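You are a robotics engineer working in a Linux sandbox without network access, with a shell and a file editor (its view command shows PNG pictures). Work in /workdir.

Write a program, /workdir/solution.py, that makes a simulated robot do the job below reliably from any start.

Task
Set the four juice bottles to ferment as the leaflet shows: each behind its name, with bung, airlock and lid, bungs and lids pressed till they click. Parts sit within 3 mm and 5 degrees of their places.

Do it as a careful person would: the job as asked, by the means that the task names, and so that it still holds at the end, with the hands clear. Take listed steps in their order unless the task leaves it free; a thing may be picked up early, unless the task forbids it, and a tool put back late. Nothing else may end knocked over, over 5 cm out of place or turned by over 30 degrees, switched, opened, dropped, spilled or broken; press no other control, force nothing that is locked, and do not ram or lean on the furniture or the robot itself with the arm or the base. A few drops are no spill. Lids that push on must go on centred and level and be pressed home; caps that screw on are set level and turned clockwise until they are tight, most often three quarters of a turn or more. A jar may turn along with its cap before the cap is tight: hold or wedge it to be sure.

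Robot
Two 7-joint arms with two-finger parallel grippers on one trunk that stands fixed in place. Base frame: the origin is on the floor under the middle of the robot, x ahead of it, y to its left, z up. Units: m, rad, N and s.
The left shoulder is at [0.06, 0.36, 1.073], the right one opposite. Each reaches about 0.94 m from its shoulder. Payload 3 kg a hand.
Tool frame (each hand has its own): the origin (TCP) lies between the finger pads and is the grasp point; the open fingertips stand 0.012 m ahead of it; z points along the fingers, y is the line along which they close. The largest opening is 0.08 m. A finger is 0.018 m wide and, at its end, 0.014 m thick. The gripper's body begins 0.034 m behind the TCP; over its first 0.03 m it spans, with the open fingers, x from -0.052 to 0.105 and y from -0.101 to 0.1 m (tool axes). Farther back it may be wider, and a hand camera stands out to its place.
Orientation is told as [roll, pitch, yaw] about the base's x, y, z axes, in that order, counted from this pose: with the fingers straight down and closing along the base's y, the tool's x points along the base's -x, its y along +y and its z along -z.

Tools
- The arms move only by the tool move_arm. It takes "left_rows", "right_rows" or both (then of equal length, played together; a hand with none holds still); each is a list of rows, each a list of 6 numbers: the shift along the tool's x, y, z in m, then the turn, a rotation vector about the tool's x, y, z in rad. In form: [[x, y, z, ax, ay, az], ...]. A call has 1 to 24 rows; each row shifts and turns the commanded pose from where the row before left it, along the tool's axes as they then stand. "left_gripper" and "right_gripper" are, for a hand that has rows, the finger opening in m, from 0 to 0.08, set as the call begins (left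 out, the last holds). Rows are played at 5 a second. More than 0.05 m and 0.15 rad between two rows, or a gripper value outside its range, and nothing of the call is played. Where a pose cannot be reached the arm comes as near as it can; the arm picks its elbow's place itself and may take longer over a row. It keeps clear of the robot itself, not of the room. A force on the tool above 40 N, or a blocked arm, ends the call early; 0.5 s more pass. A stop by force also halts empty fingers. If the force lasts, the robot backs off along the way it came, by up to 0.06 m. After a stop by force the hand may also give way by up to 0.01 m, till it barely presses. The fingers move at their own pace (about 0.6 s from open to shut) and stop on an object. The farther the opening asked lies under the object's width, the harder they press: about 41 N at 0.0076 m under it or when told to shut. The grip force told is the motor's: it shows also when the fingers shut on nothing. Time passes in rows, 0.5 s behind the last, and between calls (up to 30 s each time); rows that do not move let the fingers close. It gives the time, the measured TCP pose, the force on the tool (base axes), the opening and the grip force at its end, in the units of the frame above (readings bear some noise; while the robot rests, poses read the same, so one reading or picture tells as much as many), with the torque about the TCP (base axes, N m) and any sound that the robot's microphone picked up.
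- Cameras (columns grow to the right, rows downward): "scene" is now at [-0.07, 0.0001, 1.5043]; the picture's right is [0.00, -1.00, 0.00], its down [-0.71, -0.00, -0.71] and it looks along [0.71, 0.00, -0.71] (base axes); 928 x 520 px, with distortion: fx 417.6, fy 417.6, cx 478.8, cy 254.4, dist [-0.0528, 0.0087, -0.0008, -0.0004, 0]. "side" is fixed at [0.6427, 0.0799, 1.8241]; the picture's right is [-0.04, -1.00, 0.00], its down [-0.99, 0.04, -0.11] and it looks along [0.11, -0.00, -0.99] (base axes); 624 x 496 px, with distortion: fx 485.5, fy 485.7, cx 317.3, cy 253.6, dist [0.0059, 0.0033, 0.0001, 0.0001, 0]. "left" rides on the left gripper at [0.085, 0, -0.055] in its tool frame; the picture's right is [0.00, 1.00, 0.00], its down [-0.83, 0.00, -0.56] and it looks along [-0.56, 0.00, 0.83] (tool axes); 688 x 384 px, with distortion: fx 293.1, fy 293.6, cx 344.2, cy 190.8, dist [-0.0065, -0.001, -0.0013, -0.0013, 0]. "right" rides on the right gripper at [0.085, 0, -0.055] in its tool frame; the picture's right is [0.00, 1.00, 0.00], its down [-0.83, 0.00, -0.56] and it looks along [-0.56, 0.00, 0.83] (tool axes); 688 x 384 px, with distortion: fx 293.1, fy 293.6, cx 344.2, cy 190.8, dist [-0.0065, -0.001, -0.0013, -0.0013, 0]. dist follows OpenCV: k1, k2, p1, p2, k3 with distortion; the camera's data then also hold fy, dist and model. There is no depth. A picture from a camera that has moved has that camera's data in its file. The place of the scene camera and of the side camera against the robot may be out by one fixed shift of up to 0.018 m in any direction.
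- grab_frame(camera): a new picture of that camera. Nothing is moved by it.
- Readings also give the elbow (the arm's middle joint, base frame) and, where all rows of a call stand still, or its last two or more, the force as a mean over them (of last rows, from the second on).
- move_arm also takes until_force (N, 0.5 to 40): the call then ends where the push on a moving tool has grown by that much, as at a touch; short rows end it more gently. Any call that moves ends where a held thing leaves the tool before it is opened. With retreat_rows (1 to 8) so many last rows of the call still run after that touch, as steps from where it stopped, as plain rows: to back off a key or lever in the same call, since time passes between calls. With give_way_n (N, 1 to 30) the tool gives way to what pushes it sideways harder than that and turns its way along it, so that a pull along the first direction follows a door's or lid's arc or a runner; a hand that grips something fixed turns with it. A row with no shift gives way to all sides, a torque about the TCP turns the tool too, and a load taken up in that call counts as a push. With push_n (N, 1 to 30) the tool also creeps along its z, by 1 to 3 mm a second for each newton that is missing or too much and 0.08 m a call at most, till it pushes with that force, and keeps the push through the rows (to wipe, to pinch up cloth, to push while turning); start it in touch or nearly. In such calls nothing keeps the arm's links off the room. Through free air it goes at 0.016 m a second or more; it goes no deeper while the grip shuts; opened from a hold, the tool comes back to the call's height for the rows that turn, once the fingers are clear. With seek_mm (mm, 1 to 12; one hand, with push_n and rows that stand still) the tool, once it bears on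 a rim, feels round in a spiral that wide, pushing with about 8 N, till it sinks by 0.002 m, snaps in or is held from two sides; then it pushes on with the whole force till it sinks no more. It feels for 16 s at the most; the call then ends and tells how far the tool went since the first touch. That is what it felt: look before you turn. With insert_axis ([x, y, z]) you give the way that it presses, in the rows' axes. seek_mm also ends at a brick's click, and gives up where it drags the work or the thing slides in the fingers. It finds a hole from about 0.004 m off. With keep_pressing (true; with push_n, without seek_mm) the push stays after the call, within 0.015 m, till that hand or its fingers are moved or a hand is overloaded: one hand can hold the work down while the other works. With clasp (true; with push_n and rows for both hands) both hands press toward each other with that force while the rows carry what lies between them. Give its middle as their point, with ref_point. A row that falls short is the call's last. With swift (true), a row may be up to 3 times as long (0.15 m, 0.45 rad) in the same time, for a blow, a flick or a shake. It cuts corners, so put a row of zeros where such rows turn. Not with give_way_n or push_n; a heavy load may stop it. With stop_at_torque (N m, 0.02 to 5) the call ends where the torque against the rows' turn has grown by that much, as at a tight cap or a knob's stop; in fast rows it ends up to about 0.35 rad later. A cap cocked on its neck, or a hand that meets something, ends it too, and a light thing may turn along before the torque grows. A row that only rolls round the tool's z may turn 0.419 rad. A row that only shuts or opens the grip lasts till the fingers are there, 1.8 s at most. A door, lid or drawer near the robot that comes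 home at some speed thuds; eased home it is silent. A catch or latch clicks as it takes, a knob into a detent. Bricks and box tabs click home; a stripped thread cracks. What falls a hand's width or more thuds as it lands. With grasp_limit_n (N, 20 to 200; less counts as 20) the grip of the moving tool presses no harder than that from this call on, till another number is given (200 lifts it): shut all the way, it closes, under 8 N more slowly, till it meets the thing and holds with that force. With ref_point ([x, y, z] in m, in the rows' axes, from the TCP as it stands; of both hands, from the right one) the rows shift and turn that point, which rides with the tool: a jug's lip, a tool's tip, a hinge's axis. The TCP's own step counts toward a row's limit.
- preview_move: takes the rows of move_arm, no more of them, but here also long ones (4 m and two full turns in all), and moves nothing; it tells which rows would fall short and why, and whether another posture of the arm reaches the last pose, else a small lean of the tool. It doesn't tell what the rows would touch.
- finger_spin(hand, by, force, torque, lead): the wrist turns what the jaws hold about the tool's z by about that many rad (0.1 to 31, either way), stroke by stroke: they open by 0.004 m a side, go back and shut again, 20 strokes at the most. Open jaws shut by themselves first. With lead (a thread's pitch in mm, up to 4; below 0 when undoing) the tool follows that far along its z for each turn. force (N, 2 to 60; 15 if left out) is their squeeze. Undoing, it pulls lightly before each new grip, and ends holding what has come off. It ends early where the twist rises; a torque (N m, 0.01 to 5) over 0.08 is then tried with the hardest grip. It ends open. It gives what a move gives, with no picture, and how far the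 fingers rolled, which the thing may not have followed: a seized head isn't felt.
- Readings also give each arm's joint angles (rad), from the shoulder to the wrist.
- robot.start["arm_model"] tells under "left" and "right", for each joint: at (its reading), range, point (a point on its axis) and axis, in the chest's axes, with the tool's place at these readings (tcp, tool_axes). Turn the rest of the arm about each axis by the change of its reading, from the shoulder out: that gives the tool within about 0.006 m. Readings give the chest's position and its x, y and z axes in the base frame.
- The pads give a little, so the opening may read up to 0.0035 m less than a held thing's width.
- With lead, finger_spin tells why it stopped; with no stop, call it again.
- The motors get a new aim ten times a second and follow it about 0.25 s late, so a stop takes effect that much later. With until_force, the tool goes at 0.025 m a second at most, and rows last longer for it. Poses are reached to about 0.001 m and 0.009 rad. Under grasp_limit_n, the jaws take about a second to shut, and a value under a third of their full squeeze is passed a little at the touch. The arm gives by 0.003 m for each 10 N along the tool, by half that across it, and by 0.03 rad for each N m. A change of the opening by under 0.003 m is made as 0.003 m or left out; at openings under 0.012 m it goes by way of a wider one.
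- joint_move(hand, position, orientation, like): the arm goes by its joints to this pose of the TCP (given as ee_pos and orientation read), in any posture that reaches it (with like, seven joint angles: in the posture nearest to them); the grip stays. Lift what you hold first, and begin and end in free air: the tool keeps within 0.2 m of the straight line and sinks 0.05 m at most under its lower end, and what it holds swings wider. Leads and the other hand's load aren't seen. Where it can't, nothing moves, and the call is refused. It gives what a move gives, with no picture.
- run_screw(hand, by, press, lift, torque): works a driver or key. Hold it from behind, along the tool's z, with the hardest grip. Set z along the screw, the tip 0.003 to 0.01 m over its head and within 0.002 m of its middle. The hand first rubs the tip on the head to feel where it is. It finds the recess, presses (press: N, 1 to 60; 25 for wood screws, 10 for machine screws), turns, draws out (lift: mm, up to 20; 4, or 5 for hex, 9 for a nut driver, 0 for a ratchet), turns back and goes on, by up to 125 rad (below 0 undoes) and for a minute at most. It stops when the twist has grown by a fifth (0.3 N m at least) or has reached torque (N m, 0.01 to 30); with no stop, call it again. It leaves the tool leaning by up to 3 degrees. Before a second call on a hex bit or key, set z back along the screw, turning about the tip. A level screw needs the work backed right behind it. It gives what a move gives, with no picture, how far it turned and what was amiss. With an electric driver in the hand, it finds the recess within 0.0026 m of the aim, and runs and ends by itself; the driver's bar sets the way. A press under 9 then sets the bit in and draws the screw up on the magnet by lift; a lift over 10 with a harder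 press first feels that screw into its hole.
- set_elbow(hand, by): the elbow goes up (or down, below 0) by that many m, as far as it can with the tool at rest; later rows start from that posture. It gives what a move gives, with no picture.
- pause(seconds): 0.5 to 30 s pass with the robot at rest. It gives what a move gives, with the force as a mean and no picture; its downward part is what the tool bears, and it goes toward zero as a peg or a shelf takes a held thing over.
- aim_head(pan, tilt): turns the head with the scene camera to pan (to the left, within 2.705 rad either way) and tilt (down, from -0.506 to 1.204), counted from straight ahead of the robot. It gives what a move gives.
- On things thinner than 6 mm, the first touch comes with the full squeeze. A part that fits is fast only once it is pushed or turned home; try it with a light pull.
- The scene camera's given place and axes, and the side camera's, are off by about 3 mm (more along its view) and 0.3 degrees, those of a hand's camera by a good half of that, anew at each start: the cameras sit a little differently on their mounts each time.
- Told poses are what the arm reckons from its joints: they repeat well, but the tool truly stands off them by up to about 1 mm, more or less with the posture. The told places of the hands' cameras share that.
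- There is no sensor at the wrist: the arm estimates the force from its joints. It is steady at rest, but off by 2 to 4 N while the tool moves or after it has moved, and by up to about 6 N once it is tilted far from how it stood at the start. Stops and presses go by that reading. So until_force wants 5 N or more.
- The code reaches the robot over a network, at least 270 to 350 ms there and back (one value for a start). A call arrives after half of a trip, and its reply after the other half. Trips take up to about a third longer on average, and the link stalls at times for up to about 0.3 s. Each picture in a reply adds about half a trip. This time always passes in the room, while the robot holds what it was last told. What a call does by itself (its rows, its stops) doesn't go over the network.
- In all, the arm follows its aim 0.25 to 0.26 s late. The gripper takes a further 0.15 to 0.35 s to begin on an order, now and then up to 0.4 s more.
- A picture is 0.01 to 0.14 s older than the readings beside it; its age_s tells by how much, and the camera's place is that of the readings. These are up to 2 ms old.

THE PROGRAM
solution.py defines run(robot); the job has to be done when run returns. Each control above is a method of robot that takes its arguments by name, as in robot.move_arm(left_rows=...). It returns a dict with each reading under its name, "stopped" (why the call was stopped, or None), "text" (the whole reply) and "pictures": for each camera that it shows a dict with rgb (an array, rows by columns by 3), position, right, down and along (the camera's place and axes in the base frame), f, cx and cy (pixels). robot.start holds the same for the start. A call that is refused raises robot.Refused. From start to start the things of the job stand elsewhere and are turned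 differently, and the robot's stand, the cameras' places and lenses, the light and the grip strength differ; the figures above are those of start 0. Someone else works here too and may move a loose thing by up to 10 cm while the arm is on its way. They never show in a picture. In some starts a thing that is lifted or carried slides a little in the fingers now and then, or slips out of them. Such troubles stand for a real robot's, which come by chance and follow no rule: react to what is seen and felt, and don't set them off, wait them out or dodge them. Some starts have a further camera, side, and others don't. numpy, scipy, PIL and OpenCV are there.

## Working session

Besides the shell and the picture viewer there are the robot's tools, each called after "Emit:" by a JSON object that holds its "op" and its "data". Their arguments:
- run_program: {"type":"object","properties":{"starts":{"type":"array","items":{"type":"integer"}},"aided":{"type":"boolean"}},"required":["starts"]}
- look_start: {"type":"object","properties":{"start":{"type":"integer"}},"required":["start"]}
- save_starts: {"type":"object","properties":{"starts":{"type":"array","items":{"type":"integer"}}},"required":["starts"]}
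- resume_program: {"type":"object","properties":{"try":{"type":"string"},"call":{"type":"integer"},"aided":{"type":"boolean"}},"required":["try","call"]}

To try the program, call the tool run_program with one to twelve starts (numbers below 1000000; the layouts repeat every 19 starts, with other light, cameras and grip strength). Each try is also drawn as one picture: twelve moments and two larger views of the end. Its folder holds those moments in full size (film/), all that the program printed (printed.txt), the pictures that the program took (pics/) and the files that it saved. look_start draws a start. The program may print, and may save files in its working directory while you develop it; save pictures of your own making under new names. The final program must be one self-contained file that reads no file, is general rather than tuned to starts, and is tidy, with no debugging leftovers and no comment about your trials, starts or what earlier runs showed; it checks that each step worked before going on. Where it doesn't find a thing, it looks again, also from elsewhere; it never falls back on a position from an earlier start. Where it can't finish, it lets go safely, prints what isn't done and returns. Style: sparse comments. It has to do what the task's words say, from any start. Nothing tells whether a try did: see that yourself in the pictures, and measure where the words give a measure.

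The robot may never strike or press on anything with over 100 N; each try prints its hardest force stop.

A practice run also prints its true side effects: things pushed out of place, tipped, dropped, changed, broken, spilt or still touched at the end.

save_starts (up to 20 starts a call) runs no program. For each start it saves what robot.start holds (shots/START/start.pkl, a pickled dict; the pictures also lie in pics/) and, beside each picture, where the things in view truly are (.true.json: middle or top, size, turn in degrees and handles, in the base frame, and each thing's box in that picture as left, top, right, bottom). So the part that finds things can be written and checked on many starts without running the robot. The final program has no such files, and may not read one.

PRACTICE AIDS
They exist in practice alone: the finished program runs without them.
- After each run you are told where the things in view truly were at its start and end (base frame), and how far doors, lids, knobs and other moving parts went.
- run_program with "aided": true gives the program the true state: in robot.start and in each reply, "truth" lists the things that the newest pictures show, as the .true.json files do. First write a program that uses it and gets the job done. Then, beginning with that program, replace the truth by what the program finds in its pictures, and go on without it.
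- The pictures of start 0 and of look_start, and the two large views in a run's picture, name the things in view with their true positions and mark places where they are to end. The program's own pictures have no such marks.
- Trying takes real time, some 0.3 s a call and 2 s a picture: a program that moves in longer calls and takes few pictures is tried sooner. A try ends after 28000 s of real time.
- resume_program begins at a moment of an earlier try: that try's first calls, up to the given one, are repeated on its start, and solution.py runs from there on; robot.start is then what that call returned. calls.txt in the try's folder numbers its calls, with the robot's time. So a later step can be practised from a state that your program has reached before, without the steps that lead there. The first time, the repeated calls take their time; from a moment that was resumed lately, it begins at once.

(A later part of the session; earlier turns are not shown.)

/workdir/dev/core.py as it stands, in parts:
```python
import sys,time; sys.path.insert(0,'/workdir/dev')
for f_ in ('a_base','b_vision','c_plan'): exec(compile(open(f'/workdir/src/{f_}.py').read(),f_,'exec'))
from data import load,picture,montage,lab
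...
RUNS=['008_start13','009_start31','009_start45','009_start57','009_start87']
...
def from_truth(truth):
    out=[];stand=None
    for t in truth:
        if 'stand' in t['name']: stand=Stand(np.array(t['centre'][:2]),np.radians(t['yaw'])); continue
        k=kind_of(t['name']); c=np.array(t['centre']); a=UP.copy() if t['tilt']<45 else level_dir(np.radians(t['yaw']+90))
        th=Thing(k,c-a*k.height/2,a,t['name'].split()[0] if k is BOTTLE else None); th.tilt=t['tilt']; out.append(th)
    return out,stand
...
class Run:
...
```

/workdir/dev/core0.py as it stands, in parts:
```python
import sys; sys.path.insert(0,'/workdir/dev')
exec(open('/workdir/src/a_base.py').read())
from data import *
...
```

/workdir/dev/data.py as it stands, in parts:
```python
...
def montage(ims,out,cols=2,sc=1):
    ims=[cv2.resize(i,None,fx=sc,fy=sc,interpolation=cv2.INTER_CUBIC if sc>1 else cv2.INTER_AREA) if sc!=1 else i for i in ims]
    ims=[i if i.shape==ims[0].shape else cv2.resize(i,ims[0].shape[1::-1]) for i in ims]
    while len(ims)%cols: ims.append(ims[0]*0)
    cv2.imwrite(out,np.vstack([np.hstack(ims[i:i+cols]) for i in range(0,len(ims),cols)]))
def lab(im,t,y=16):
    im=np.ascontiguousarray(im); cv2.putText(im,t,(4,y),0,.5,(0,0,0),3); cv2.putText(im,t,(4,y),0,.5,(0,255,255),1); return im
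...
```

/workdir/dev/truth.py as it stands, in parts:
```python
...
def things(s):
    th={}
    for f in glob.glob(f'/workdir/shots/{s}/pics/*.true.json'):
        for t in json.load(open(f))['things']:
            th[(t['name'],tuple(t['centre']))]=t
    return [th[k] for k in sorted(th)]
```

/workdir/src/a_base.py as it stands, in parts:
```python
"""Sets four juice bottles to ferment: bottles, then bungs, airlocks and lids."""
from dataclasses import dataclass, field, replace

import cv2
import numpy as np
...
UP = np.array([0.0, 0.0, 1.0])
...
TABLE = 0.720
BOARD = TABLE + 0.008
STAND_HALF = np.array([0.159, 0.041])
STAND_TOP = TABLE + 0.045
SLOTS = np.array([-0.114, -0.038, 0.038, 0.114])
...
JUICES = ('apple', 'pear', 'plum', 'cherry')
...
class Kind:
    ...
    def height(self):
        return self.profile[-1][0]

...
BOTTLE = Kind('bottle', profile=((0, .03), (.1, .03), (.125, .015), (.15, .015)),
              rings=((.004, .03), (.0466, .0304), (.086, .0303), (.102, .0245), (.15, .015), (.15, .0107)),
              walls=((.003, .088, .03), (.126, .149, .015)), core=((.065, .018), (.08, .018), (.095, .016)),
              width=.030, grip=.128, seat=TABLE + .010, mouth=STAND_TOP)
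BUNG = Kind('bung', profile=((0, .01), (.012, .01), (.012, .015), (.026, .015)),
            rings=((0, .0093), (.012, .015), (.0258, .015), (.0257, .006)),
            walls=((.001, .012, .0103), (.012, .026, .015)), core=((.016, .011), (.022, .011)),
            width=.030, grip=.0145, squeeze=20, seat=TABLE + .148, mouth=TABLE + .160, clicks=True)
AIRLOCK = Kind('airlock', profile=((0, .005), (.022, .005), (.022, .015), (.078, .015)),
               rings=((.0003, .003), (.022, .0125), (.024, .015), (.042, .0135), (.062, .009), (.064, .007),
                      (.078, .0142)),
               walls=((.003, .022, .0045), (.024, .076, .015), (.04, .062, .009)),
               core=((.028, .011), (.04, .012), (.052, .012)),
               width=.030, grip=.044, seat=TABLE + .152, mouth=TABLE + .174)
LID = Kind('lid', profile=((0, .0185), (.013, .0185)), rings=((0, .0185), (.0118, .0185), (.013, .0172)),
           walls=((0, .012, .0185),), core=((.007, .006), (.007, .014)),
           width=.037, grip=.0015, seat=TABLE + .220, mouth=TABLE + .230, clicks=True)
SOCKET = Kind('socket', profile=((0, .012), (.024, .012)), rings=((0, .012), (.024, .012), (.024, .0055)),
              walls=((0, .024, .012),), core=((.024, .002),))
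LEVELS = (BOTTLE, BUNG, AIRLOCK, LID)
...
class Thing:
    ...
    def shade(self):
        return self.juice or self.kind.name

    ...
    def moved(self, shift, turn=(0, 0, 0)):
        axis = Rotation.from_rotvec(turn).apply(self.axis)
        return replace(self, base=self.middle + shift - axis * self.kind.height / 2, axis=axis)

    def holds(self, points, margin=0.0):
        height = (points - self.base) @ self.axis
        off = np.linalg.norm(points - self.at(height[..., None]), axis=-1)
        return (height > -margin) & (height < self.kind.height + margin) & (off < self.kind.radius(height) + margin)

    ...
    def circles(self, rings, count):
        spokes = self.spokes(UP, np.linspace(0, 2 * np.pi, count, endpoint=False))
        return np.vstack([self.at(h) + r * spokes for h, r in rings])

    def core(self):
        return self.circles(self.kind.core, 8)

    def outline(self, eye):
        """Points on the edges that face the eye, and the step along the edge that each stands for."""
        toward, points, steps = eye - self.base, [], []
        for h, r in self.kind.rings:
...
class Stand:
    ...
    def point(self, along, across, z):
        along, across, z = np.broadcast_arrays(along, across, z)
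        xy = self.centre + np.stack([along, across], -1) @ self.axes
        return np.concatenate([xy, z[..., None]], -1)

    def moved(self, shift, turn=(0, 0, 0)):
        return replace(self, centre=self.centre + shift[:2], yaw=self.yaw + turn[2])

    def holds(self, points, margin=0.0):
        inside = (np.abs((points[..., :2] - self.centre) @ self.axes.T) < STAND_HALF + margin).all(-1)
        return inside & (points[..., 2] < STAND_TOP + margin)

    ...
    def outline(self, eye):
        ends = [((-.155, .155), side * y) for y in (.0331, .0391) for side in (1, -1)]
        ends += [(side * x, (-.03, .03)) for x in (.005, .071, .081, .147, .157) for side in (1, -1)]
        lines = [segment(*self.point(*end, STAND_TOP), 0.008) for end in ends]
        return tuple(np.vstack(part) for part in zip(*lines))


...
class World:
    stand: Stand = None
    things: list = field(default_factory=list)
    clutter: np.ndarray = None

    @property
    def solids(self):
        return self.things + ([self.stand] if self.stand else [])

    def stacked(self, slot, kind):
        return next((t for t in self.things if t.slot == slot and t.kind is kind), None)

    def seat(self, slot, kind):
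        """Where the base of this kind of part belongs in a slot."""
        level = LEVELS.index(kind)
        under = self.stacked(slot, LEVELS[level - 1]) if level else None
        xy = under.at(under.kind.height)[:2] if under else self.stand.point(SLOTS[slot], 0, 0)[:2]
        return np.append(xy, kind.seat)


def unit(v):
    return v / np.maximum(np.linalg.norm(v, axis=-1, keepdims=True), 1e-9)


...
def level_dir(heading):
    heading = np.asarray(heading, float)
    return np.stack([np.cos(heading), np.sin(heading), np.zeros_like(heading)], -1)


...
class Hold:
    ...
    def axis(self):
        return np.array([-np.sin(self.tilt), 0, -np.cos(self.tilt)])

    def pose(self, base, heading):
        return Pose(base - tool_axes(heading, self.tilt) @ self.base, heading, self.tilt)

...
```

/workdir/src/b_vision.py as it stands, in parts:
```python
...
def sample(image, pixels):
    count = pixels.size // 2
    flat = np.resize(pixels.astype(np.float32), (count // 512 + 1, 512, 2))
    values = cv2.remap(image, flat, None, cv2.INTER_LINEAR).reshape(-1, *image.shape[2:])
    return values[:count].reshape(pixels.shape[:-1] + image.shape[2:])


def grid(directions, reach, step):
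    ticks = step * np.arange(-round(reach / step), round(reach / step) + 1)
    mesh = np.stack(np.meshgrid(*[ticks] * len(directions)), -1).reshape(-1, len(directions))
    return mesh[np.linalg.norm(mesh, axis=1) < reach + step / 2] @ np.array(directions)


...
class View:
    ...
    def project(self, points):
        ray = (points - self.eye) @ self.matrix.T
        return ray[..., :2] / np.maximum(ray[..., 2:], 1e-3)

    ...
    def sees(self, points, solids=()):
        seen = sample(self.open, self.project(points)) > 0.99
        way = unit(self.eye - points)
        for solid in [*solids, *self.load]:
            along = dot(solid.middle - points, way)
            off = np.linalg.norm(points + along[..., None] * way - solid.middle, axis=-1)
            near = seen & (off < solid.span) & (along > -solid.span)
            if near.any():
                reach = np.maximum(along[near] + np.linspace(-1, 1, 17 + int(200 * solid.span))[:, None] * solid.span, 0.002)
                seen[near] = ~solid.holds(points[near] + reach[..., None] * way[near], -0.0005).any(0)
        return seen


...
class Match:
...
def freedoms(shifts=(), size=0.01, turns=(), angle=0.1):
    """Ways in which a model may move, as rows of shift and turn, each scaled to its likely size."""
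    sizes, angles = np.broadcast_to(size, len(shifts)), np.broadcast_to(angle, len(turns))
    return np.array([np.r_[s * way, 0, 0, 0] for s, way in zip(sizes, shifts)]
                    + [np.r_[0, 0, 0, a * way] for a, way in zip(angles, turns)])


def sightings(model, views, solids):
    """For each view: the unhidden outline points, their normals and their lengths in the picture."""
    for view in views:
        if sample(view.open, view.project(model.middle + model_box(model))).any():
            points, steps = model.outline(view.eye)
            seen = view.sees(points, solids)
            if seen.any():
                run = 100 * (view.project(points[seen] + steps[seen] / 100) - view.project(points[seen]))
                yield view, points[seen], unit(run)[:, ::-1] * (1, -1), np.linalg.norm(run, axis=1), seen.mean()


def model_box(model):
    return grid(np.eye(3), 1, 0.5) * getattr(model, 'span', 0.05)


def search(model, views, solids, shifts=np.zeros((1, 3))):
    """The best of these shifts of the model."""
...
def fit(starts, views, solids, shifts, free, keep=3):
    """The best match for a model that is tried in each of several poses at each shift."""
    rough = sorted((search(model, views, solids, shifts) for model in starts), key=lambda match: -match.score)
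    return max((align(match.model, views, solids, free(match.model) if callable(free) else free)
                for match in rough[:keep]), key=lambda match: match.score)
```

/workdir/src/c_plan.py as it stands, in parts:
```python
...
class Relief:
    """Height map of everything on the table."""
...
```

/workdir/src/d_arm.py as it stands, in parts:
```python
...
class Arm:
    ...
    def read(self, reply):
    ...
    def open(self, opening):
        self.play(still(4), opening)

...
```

```bash
cd /workdir; cat > src/b2_chart.py <<'E'
# ---------------------------------------------------------------- finding things

XYZ = np.eye(3)
CELL, CORNER, MAP_SHAPE = 0.002, np.array([0.3, -0.8]), (460, 800)
CLEAR_EDGE = {BOTTLE: 0.24, BUNG: 0.32, AIRLOCK: 0.2, LID: 0.3, SOCKET: 0.28}
LABELS = np.array([(-0.3, -0.65), (0.38, -1.15), (-0.1, 0.65), (1.25, 0.0)])
PLATES = np.array([(-0.05, -0.35), (0.38, -0.95), (0.08, 0.38), (0.8, 0.0)])


def cells(points):
    index = np.rint((points[..., :2] - CORNER) / CELL).astype(int)
    return np.clip(index, 0, np.array(MAP_SHAPE) - 1)


def plane(z):
    """Every second cell of the table's map, at this height."""
    xy = np.moveaxis(np.mgrid[:MAP_SHAPE[0]:2, :MAP_SHAPE[1]:2], 0, -1) * CELL + CORNER
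    return np.dstack([xy, np.full(xy.shape[:2], z)])


def disc(radius):
    return cv2.getStructuringElement(cv2.MORPH_ELLIPSE, (2 * radius + 1,) * 2)


def layers(views, shade, z):
    """For each view, where the level z shows this colour."""
    return np.array([sample(view.shade(shade) * view.open, view.project(plane(z))) for view in views])


def peaks(values, radius, count):
    index = np.argwhere((values == cv2.dilate(values, disc(radius))) & (values > 0))
    return index[np.argsort(-values[tuple(index.T)])[:count]]


def plausible(match):
    model = match.model
    if isinstance(model, Stand):
        return match.edge > 0.3 and match.fill > 0.4
    return match.edge > CLEAR_EDGE[model.kind] and match.fill > (0.15 if model.kind is BOTTLE else 0.3)


def others(world, model):
    return [solid for solid in world.solids if solid is not model]


def adopt(thing, model):
    thing.base, thing.axis = model.base, model.axis


def resting_freedoms(thing, rise=0.004):
    if abs(thing.axis[2]) > 0.99:
        return freedoms(XYZ, (0.01, 0.01, rise))
    return freedoms(XYZ, (0.01, 0.01, rise), [UP, unit(np.cross(UP, thing.axis))], (0.2, 10 * rise))


def resting(kind, xy, axis, floor=TABLE):
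    thing = Thing(kind, np.append(xy, 0) - axis * kind.height / 2, axis)
    return thing.moved((floor - thing.bottom) * UP)


def lying_axes(kind, count=24):
    headings = level_dir(np.arange(count) * 2 * np.pi / count)
    return [unit(way + rise * UP) for way in headings for rise in ((0, 0.44) if kind is BUNG else (0,))]


def identify(kind, spot, views, world):
    """The best match for a part near this spot, standing if that fits well, else in any resting pose."""
    floors = (TABLE, BOARD)
    if spot[2] > STAND_TOP or kind is not AIRLOCK:
        starts = [resting(kind, spot[:2], UP.copy(), floor + 0.002 * (kind is AIRLOCK)) for floor in floors]
        best = fit(starts, views, world.solids, grid(XYZ[:2], 0.016, 0.002), resting_freedoms, keep=2)
        if kind not in (BUNG, LID) or best.edge > 0.55 or best.fill < 0.3:
            return best
    else:
        best = Match(None, 0, 0, 0)
    axes = [-UP] + lying_axes(kind)
    centre = 0.011 if kind is AIRLOCK else 0
    starts = [resting(kind, (spot - centre * axis)[:2], axis, TABLE + 0.002) for axis in axes]
    starts.append(resting(kind, spot[:2], -UP, BOARD))
    fallen = fit(starts, views, world.solids, grid(XYZ[:2], 0.012, 0.003), resting_freedoms, keep=4)
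    return max(best, fallen, key=lambda match: match.score)


def find(kind, views, world, count):
    """Adds up to count things of a kind to the world, wherever on the table they are."""
    heights = {BOTTLE: (.09,), AIRLOCK: (.05, .017), SOCKET: (.032,)}.get(kind, (.017,))
    size = {BOTTLE: 4, SOCKET: 0.8}.get(kind, 2)
    spots = []
    for z in TABLE + np.array(heights):
        seen = np.sort(layers(views, kind.name, z), 0)[-3:].mean(0)
        blob = cv2.GaussianBlur(seen, (0, 0), size) - cv2.GaussianBlur(seen, (0, 0), 3 * size) - 0.06
        points = plane(z)
        blob[(points[..., 0] < 0.46) | (points[..., 0] > 1.08) | (np.abs(points[..., 1]) > 0.66)] = 0
        spots += [(blob[i, j], points[i, j]) for i, j in peaks(blob, 4, 24)]
    matches = []
    for _, spot in sorted(spots, key=lambda pair: -pair[0])[:30]:
        clear = [match.model for match in matches if match.edge > CLEAR_EDGE[kind] + 0.1]
        if len(clear) >= count:
            break
        if not any(solid.holds(spot, 0.004) for solid in world.solids + clear if kind is not BOTTLE or solid is not world.stand):
            match = identify(kind, spot, views, world)
            if plausible(match) and match.shown > 0.8:
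                matches.append(match)
    for match in sorted(matches, key=lambda match: -match.score):
        thing = match.model
        if count and not any(t.holds(thing.middle, 0.006) for t in world.things if t.kind is not AIRLOCK or kind is not SOCKET):
            world.things.append(thing)
            count -= 1


def find_stand(views, world):
    if world.stand:
        match = fit([world.stand], views, [t for t in world.things if t.slot is not None],
                    grid(XYZ[:2], 0.004, 0.002), freedoms(XYZ[:2], 0.01, [UP]))
        if match.edge > 0.4:
            return match.model
    covered = 1 - layers(views, 'table', STAND_TOP - 0.01).max(0)
    covered += np.sort(layers(views, 'stand', STAND_TOP - 0.01), 0)[-3:].mean(0)
    offsets = np.moveaxis(np.mgrid[-48:49, -48:49], 0, -1) * 2 * CELL
    yaws, responses = np.radians(np.arange(0, 180, 4.0)), []
    for yaw in yaws:
        beyond = (np.abs(offsets @ Stand(np.zeros(2), yaw).axes.T) - STAND_HALF).max(-1)
        inside, around = beyond < 0, (beyond > 0.006) & (beyond < 0.03)
        responses.append(cv2.filter2D(covered, -1, np.float32(inside / inside.sum() - around / around.sum())))
    best, which = np.max(responses, 0), np.argmax(responses, 0)
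    starts = [Stand(plane(0)[i, j, :2], yaws[which[i, j]] + turn)
              for i, j in peaks(best, 8, 5) for turn in np.radians(np.arange(-6, 7, 2))]
    match = fit(starts, views, [t for t in world.things if t.kind is BOTTLE], grid(XYZ[:2], 0.021, 0.003),
                freedoms(XYZ[:2], 0.01, [UP]), keep=6)
    return match.model if plausible(match) else None


def colours_at(points, views, solids):
    return np.vstack([sample(view.colour, view.project(points[view.sees(points, solids)]))[:, :2] for view in views])


def likeness(colours, references):
    """The share of these colours that lies nearest to each reference."""
    distance = np.linalg.norm(colours[:, None] - references, axis=-1)
    return ((distance == distance.min(1, keepdims=True)) & (distance < 0.35)).sum(0) / (len(colours) + 3)


def best_order(scores):
    return max(permutations(range(4), len(scores)), key=lambda order: sum(row[i] for row, i in zip(scores, order)))


def name_bottles(views, world):
    bottles = [t for t in world.things if t.kind is BOTTLE]
    scores = []
    for bottle in bottles:
        label = bottle.circles([(h, 0.031) for h in (.051, .056, .076, .081)], 24)
        fill = [search(replace(bottle, juice=juice), views, others(world, bottle)).fill for juice in JUICES]
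        scores.append(likeness(colours_at(label, views, world.solids), LABELS) + 0.5 * np.array(fill))
    for bottle, i in zip(bottles, best_order(scores)):
        bottle.juice = JUICES[i]


def read_plates(view, world, side):
    """The names on one side of the stand, or None where that side shows none."""
    along, z = (a.ravel() for a in np.meshgrid(np.linspace(-.026, .026, 14), TABLE + np.linspace(.012, .03, 7)))
    scores = np.array([likeness(colours_at(world.stand.point(slot + along, side * 0.0405, z), [view], world.things), PLATES)
                       for slot in SLOTS])
    order = best_order(scores)
    return tuple(JUICES[i] for i in order) if np.sort(scores[range(4), order])[1] > 0.35 else None


def map_ground(views, world):
    """Heights of what is neither stand nor part, and where the table is bare."""
    points = plane(TABLE)
    seen, bare, board, white = (np.zeros(points.shape[:2], np.float32) for _ in range(4))
    for view in views:
        free = view.open.copy()
        for solid in world.solids + view.load:
            hull = cv2.convexHull(np.clip(view.project(solid.corners()), -3000, 3000).astype(np.int32))
            cv2.fillConvexPoly(free, hull, 0)
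        pixels = view.project(points)
        seen += sample(free, pixels) > 0.9
        bare += sample(view.shade('table') * free, pixels) > 0.7
        white += sample(view.shade('lid') * free, pixels) > 0.5
        board += sample(view.shade('board') * free, view.project(plane(BOARD))) > 0.5
    bare = cv2.morphologyEx(np.uint8(bare > 0), cv2.MORPH_OPEN, disc(1))
    boards = np.zeros_like(bare)
    wood = cv2.morphologyEx(np.uint8((board > 0.5 * seen) & (bare == 0)), cv2.MORPH_OPEN, disc(1))
    for contour in cv2.findContours(cv2.morphologyEx(wood, cv2.MORPH_CLOSE, disc(2)), cv2.RETR_EXTERNAL, cv2.CHAIN_APPROX_SIMPLE)[0]:
        if cv2.contourArea(contour) > 300:
            cv2.fillConvexPoly(boards, cv2.convexHull(contour), 1)
    on_table = np.cumsum(bare, 0) > 0
    cloth = cv2.morphologyEx(np.uint8((seen > 0) & (bare + boards == 0) & on_table), cv2.MORPH_OPEN, disc(3))
    heights = np.where(cloth, np.minimum(0.03 + 0.001 * cv2.distanceTransform(cloth, cv2.DIST_L2, 3), 0.05), 0.008 * boards)
    # The leaflet leans back from its foot; so may anything in the unseen far part.
    leaflet = ((white > 0.5 * seen) | (seen == 0)) & (bare == 0) & (points[..., 0] > 0.88) & on_table
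    leaflet = np.maximum.accumulate(cv2.morphologyEx(np.uint8(leaflet), cv2.MORPH_OPEN, np.ones((3, 15))), 0)
    heights = np.maximum(heights, np.minimum(np.cumsum(leaflet, 0) * 2 * CELL * 1.8, 0.28))
    return [cv2.resize(np.float32(m), MAP_SHAPE[::-1], interpolation=cv2.INTER_NEAREST) for m in (TABLE + heights, bare)]


E
python3 - <<'E'
s=open('/workdir/src/a_base.py').read()
s=s.replace("import dataclass, field, replace\n","import dataclass, field, replace\nfrom itertools import permutations\n")
s=s.replace('''    def core(self):
        return self.circles(self.kind.core, 8)
''','''    def core(self):
        return self.circles(self.kind.core, 8)

    def corners(self):
        return self.circles(self.kind.profile, 12)
''').replace('''    def core(self):
        along, across''','''    def corners(self):
        return np.vstack([self.point(*(STAND_HALF * [(1, 1), (1, -1), (-1, -1), (-1, 1)]).T, z) for z in (TABLE, STAND_TOP)])

    def core(self):
        along, across''').replace("    clutter: np.ndarray = None\n","    clutter: np.ndarray = None\n    bare: np.ndarray = None\n")
open('/workdir/src/a_base.py','w').write(s)
s=open('/workdir/src/b_vision.py').read()
s=s.replace("""        if sample(view.open, view.project(model.middle + model_box(model))).any():
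            points, steps = model.outline(view.eye)
            seen = view.sees(points, solids)
            if seen.any():
                run = 100 * (view.project(points[seen] + steps[seen] / 100) - view.project(points[seen]))
                yield view, points[seen], unit(run)[:, ::-1] * (1, -1), np.linalg.norm(run, axis=1), seen.mean()


def model_box(model):
    return grid(np.eye(3), 1, 0.5) * getattr(model, 'span', 0.05)
""","""        points, steps = model.outline(view.eye)
        seen = view.sees(points, solids)
        if seen.any():
            run = 100 * (view.project(points[seen] + steps[seen] / 100) - view.project(points[seen]))
            yield view, points[seen], unit(run)[:, ::-1] * (1, -1), np.linalg.norm(run, axis=1), seen.mean()
""").replace("""        way = unit(self.eye - points)
        for solid in [*solids, *self.load]:
""","""        way = unit(self.eye - points)
        for solid in [*solids, *self.load] if seen.any() else []:
""")
open('/workdir/src/b_vision.py','w').write(s)
E
sed -i "s/('a_base','b_vision','c_plan')/('a_base','b_vision','b2_chart','c_plan')/" dev/core.py
cat > dev/t7.py <<'E'
exec(open('/workdir/dev/core.py').read())
_id=identify
def identify(kind,spot,views,world):
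    t=time.time(); m=_id(kind,spot,views,world)
    LOGS.append('%s%s e%.2f f%.2f s%.1f z%.1f'%(kind.name[:3],'+' if plausible(m) else '-',m.edge,m.fill,m.shown,m.model.axis[2])); return m
ims=[]
for run in RUNS:
    r=Run(run); E=[e for e in r.G if e['tag']=='survey'][:6]; V=[r.view(e) for e in E]; w=World(); LOGS=[]
    t0=time.time(); find(BOTTLE,V,w,4); name_bottles(V,w); t1=time.time(); w.stand=find_stand(V,w); t2=time.time()
    find(AIRLOCK,V,w,4); w.things+=[Thing(SOCKET,np.r_[t.base[:2],BOARD]) for t in w.things if t.kind is AIRLOCK and t.upright]
    find(BUNG,V,w,4); find(LID,V,w,4); find(SOCKET,V,w,4-sum(t.kind is SOCKET for t in w.things)); t3=time.time(); w.clutter,w.bare=map_ground(V,w)
    print(run,'t %.1f %.1f %.1f %.1f'%(t1-t0,t2-t1,t3-t2,time.time()-t3)); print('  ',' | '.join(LOGS))
    T=[];st=None
    for e in E:
        a,b=from_truth(e['reply']['truth']); T+=a; st=st or b
    print('   stand',1000*(w.stand.centre-st.centre),(np.degrees(w.stand.yaw-st.yaw)+90)%180-90)
    for k in LEVELS+(SOCKET,):
        o=[]
        for t in w.things:
            if t.kind is k:
                tr=min([x for x in T if x.kind is k],key=lambda x:np.linalg.norm(x.middle-t.middle),default=t); d=1000*(t.middle-tr.middle)
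                o.append((str(d.round(1)) if np.linalg.norm(d)<20 and tr is not t else 'at'+str((1000*t.base).round()))+('' if t.upright else ' axis'+str(t.axis))+(' WRONG' if t.juice!=tr.juice else ''))
        print('  ',k.name,*o)
    for e in r.G:
        if e['tag']=='names':
            v=r.view(e); side=np.sign(((v.eye[:2]-w.stand.centre)@w.stand.axes.T)[1]); print('   names',side,read_plates(v,w,side),'true yaw flip',round(np.cos(w.stand.yaw-st.yaw)))
    top=Relief(w).top; im=cv2.applyColorMap((np.clip((top-TABLE)/.28,0,1)**.4*255).astype('u1'),cv2.COLORMAP_INFERNO); im[(w.bare>0)&(top<=np.float32(TABLE))]=(60,120,60); ims.append(lab(im,run))
montage(ims,'/workdir/dev/a.png',2)
E
python3 dev/t7.py
```

```text
008_start13 t 0.8 1.1 11.3 0.1
   bot+ e0.41 f1.00 s3.5 z1.0 | bot+ e0.41 f0.91 s4.3 z1.0 | bot+ e0.43 f0.95 s3.8 z1.0 | bot+ e0.44 f0.85 s3.7 z1.0 | air- e0.14 f1.00 s3.6 z0.0 | air+ e0.23 f1.00 s3.5 z0.0 | air+ e0.35 f0.96 s3.0 z1.0 | air+ e0.35 f0.89 s3.2 z1.0 | air- e0.13 f0.92 s3.5 z-1.0 | air- e0.15 f0.80 s3.5 z-1.0 | air+ e0.36 f0.81 s3.0 z1.0 | air- e0.19 f0.98 s1.3 z1.0 | air- e0.08 f0.73 s1.3 z1.0 | air- e0.09 f0.61 s2.8 z0.0 | air- e0.14 f0.75 s3.1 z-1.0 | air- e0.06 f0.81 s3.1 z1.0 | air- e0.03 f0.67 s2.7 z1.0 | air- e0.16 f0.99 s1.1 z1.0 | air- e0.13 f0.94 s4.4 z-0.0 | air- e0.02 f0.64 s2.9 z1.0 | air- e0.10 f0.72 s2.6 z-0.0 | air- e0.13 f0.80 s4.5 z-0.0 | air- e0.06 f0.61 s2.4 z1.0 | air- e0.11 f0.38 s2.0 z1.0 | air- e0.10 f1.00 s3.8 z0.0 | air- e0.04 f0.70 s4.3 z1.0 | air- e0.14 f0.53 s2.3 z-0.0 | air- e0.12 f0.91 s4.5 z0.0 | air- e0.09 f0.50 s2.1 z1.0 | air- e0.05 f0.85 s2.4 z1.0 | air- e0.09 f0.99 s1.0 z-1.0 | air- e0.11 f0.58 s3.1 z1.0 | air- e0.05 f0.79 s3.9 z1.0 | air- e0.06 f0.76 s3.8 z1.0 | bun+ e0.56 f1.00 s4.0 z1.0 | bun+ e0.61 f1.00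 s4.0 z1.0 | bun+ e0.59 f0.99 s4.0 z1.0 | bun+ e0.56 f0.99 s3.4 z1.0 | lid+ e0.55 f1.00 s3.7 z1.0 | lid+ e0.58 f1.00 s4.0 z1.0 | lid+ e0.59 f1.00 s4.0 z1.0 | lid+ e0.57 f1.00 s4.0 z1.0 | soc- e0.04 f0.98 s3.3 z1.0 | soc- e0.07 f0.99 s3.2 z1.0 | soc+ e0.54 f0.79 s3.0 z1.0
   stand [-0.85 -1.02] 0.4464106601319031
   bottle [ 0.8  0.3 -0.8] [ 0.7  0.1 -2.4] [ 0.8  0.3 -0.7] [-0.3 -0.1 -2.1]
   bung [-1.4 -0.9 -1. ] [-1.4 -0.8 -1.2] [-0.9 -0.9 -1.2] [-1.3 -0.8 -1. ]
   airlock [-1.1 -1.1 -1.3] [-1.5 -0.9 -0.6] [-1.3 -0.9 -0.9] [-0.6 -0.9 -1.2] axis[-0.76  0.65  0.  ]
   lid [-1.4 -1.1 -1.8] [-1.4 -1.2 -1.9] [-1.5 -1.1 -1.8] at[ 806. -336.  727.]
   socket at[ 806. -398.  728.] at[ 743. -398.  728.] at[ 680. -398.  728.] at[ 616. -398.  728.]
009_start31 t 0.7 0.8 14.0 0.0
   bot+ e0.47 f0.96 s3.0 z1.0 | bot+ e0.46 f1.00 s3.1 z1.0 | bot- e0.06 f1.00 s1.7 z1.0 | bot+ e0.43 f0.92 s3.6 z1.0 | bot+ e0.46 f0.79 s3.4 z1.0 | air+ e0.21 f0.99 s4.8 z-0.0 | air+ e0.36 f0.90 s4.0 z1.0 | air+ e0.35 f0.97 s3.0 z1.0 | air- e0.06 f0.84 s4.2 z1.0 | air- e0.15 f1.00 s1.6 z-0.0 | air+ e0.40 f0.92 s3.1 z1.0 | air- e0.12 f0.87 s4.0 z-1.0 | air- e0.10 f1.00 s4.1 z-0.0 | air- e0.08 f0.76 s1.5 z1.0 | air- e-0.01 f0.87 s1.2 z1.0 | air- e0.13 f0.54 s2.1 z-0.0 | air- e0.19 f0.89 s3.3 z-1.0 | air- e0.14 f0.95 s3.0 z-1.0 | air- e0.03 f0.57 s2.0 z1.0 | air- e0.10 f0.52 s2.6 z0.0 | air- e0.09 f0.53 s2.4 z1.0 | air- e0.09 f0.72 s1.9 z0.0 | air- e0.13 f0.55 s2.6 z0.0 | air- e0.06 f0.58 s1.0 z1.0 | air- e-0.02 f0.63 s0.7 z1.0 | air- e0.07 f0.25 s4.8 z0.0 | air- e0.11 f0.56 s1.3 z-0.0 | air- e0.08 f0.56 s1.7 z1.0 | air- e0.10 f0.17 s3.5 z0.0 | air- e0.10 f0.54 s2.2 z1.0 | air- e0.13 f0.50 s2.4 z0.0 | air- e0.14 f0.18 s3.0 z-0.0 | air- e0.05 f0.62 s2.0 z1.0 | bun+ e0.58 f1.00 s5.0 z1.0 | bun+ e0.56 f1.00 s5.0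 z1.0 | bun+ e0.54 f1.00 s4.5 z1.0 | bun+ e0.47 f0.99 s3.5 z1.0 | lid+ e0.60 f1.00 s4.8 z1.0 | lid+ e0.53 f1.00 s4.6 z1.0 | lid+ e0.52 f1.00 s5.0 z1.0 | lid- e0.13 f1.00 s1.3 z-0.0 | lid+ e0.35 f1.00 s2.3 z-0.0 | lid+ e0.54 f1.00 s4.1 z1.0 | soc- e0.03 f0.72 s2.9 z1.0 | soc- e0.22 f0.42 s2.2 z1.0 | soc- e0.07 f0.65 s3.0 z1.0 | soc- e0.46 f0.00 s0.4 z1.0 | soc+ e0.47 f0.58 s4.0 z1.0
   stand [-0.32  1.22] -0.23280236317748404
   bottle [-1.4  1.3  0.4] [-1.7  1.6  0.6] [-0.7  1.3 -0.2] [-0.8  1.8 -0.3]
   bung [ 0.1  1.5 -1.4] [ 0.2  1.6 -1.6] [ 0.6  1.3 -2.5] [ 0.8  1.1 -2.9]
   airlock [ 1.7  0.7 -2.7] [ 2.2  0.5 -3.2] [ 1.   0.8 -1.9] [ 2.6  4.6 -6.2] axis[-0.02  1.   -0.02]
   lid [ 0.7  1.7 -2.3] [ 2.   0.8 -3.1] at[ 858. -234.  725.] [ 0.9  1.  -3.4]
   socket at[ 796. -296.  728.] at[ 859. -296.  728.] at[ 732. -296.  728.] at[ 669. -296.  725.]
   names -1.0 None true yaw flip -1
   names 1.0 ('cherry', 'plum', 'pear', 'apple') true yaw flip -1
009_start45 t 1.0 0.9 2.0 0.0
   bot+ e0.44 f0.99 s3.6 z1.0 | bot+ e0.49 f0.88 s3.9 z1.0 | bot+ e0.49 f0.84 s4.3 z1.0 | bot- e0.07 f1.00 s2.6 z1.0 | bot- e0.02 f0.99 s1.7 z1.0 | bot+ e0.47 f0.77 s3.4 z1.0 | air+ e0.31 f0.99 s2.6 z1.0 | air+ e0.35 f0.87 s3.3 z1.0 | air+ e0.42 f0.82 s3.0 z1.0 | air- e0.15 f0.84 s3.5 z-1.0 | air+ e0.38 f0.80 s3.1 z1.0 | bun+ e0.60 f1.00 s4.0 z1.0 | bun+ e0.62 f1.00 s4.1 z1.0 | bun+ e0.61 f1.00 s4.2 z1.0 | bun+ e0.63 f0.99 s3.3 z1.0 | lid+ e0.60 f1.00 s4.0 z1.0 | lid+ e0.60 f1.00 s4.0 z1.0 | lid+ e0.59 f1.00 s4.0 z1.0 | lid+ e0.62 f1.00 s3.4 z1.0
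   stand [-0.44 -0.25] -0.5541808845010792
   bottle [ 0.3 -0.2 -0.1] [0.3 0.  0.2] [ 0.  -0.3 -0.4] [-0.1  0.5 -0.4]
   bung [-0.7  0.4  0.8] [-1.3  0.8  0.6] [-0.6  0.5  0.6] [-1.   0.5  0.4]
   airlock [-1.3  0.5  0.7] [-1.1  0.6  0.8] [-0.6 -0.   0.7] [-1.4  0.1  0.2]
   lid at[ 837. -342.  728.] [-0.6  0.6 -0.4] [-1.1  0.1 -0.2] [-1.4  0.8 -0.4]
   socket at[ 638. -378.  728.] at[ 826. -393.  728.] at[ 763. -388.  728.] at[ 701. -383.  728.]
   names -1.0 None true yaw flip -1
   names 1.0 ('cherry', 'plum', 'pear', 'apple') true yaw flip -1
009_start57 t 0.7 0.9 11.8 0.0
   bot+ e0.47 f1.00 s2.9 z1.0 | bot+ e0.48 f0.98 s3.3 z1.0 | bot+ e0.44 f0.92 s3.6 z1.0 | bot+ e0.43 f0.87 s3.5 z1.0 | air+ e0.39 f0.86 s4.0 z1.0 | air+ e0.39 f0.93 s3.2 z1.0 | air- e0.19 f1.00 s4.0 z0.0 | air+ e0.27 f1.00 s4.0 z0.0 | air- e0.09 f0.82 s3.9 z1.0 | air+ e0.36 f0.94 s3.1 z1.0 | air- e0.18 f0.90 s3.6 z-1.0 | air- e0.15 f0.86 s4.0 z-1.0 | air- e0.13 f0.56 s2.7 z0.0 | air- e0.06 f0.57 s2.8 z-0.0 | air- e0.10 f0.91 s3.2 z-1.0 | air- e0.07 f0.51 s2.4 z1.0 | air- e0.04 f0.60 s2.1 z1.0 | air- e0.15 f0.60 s0.7 z1.0 | air- e0.09 f0.76 s1.9 z0.0 | air- e0.13 f0.20 s5.0 z-0.0 | air- e0.03 f0.63 s2.0 z1.0 | air- e0.15 f0.52 s1.7 z-0.0 | air- e0.12 f0.15 s5.0 z-0.0 | air- e0.13 f0.20 s3.6 z0.0 | air- e0.13 f0.53 s1.2 z-1.0 | air- e0.08 f0.15 s4.3 z1.0 | air- e0.06 f0.67 s2.2 z1.0 | air- e0.14 f0.23 s3.2 z-0.0 | air- e0.05 f0.33 s3.3 z-0.0 | air- e0.13 f0.56 s1.2 z-1.0 | air- e0.10 f0.31 s3.0 z0.0 | air- e0.08 f0.65 s2.2 z-0.0 | bun+ e0.64 f1.00 s5.0 z1.0 | bun+ e0.58 f1.00 s4.9 z1.0 | bun+ e0.61 f1.00 s5.0 z1.0 | bun+ e0.61 f0.99 s4.0 z1.0 | lid+ e0.61 f1.00 s4.8 z1.0 | lid+ e0.61 f1.00 s4.9 z1.0 | lid+ e0.61 f1.00 s5.0 z1.0 | lid+ e0.58 f1.00 s4.4 z1.0 | soc- e0.04 f0.76 s3.6 z1.0 | soc- e0.06 f0.77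 s3.5 z1.0 | soc+ e0.53 f0.77 s4.0 z1.0
   stand [ 0.23 -0.37] -0.3724896982399173
   bottle [ 0.2 -0.3  0.5] [1.  0.1 0.3] [ 0.5  0.3 -0.2] [ 0.3  0.1 -0.6]
   bung [ 0.2 -0.   0.4] [-0.3  0.4  0.6] [-0.6 -0.   0.7] [-0.3  0.5  0.7]
   airlock [-0.1  0.7  0.9] [-0.8  0.1  1.2] [-0.   0.8  0.1] [1.1 1.7 0. ] axis[ 0.17 -0.99  0.01]
   lid [-0.5  0.3  0.2] [ 0.5  0.4 -0.5] [0.3 0.6 0.1] at[ 848. -204.  729.]
   socket at[ 792. -272.  728.] at[ 854. -266.  728.] at[ 667. -285.  728.] at[ 729. -279.  728.]
   names -1.0 None true yaw flip -1
   names 1.0 ('cherry', 'plum', 'pear', 'apple') true yaw flip -1
009_start87 t 0.7 0.9 4.5 0.0
   bot+ e0.41 f1.00 s2.8 z1.0 | bot+ e0.47 f0.97 s3.1 z1.0 | bot+ e0.44 f0.93 s3.6 z1.0 | bot+ e0.46 f0.85 s3.5 z1.0 | air+ e0.32 f0.80 s3.9 z1.0 | air+ e0.31 f0.82 s4.0 z1.0 | air+ e0.31 f0.88 s4.0 z1.0 | air+ e0.31 f0.94 s3.2 z1.0 | bun+ e0.46 f1.00 s4.8 z1.0 | bun+ e0.57 f1.00 s5.0 z1.0 | bun+ e0.55 f1.00 s5.0 z1.0 | bun+ e0.51 f1.00 s5.0 z1.0 | lid+ e0.51 f1.00 s4.6 z1.0 | lid+ e0.53 f1.00 s4.7 z1.0 | lid+ e0.48 f1.00 s5.0 z1.0 | lid+ e0.50 f1.00 s4.9 z1.0
   stand [ 0.42 -2.3 ] 0.19318255825520225
   bottle [ 0.4 -1.6 -2. ] [ 0.3 -1.1 -2.2] [ 0.6 -1.1 -1. ] [ 0.5 -1.8 -1.3]
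   bung [ 0.1 -1.8  1.6] [ 0.  -1.6  1.4] [-0.2 -1.2  1.2] [-0.1 -1.8  1.3]
   airlock [-0.7 -1.3  1. ] [-0.8 -0.2 -0.1] [-0.5 -0.9 -0.2] [-0.3 -0.9 -2.1]
   lid [ 0.1 -1.2  1.1] [ 0.  -1.3  1.3] [-0.  -0.9  1.2] at[ 794. -226.  730.]
   socket at[ 793. -287.  728.] at[ 730. -286.  728.] at[ 605. -285.  728.] at[ 668. -286.  728.]
   names 1.0 None true yaw flip 1
   names -1.0 ('apple', 'pear', 'plum', 'cherry') true yaw flip 1
```

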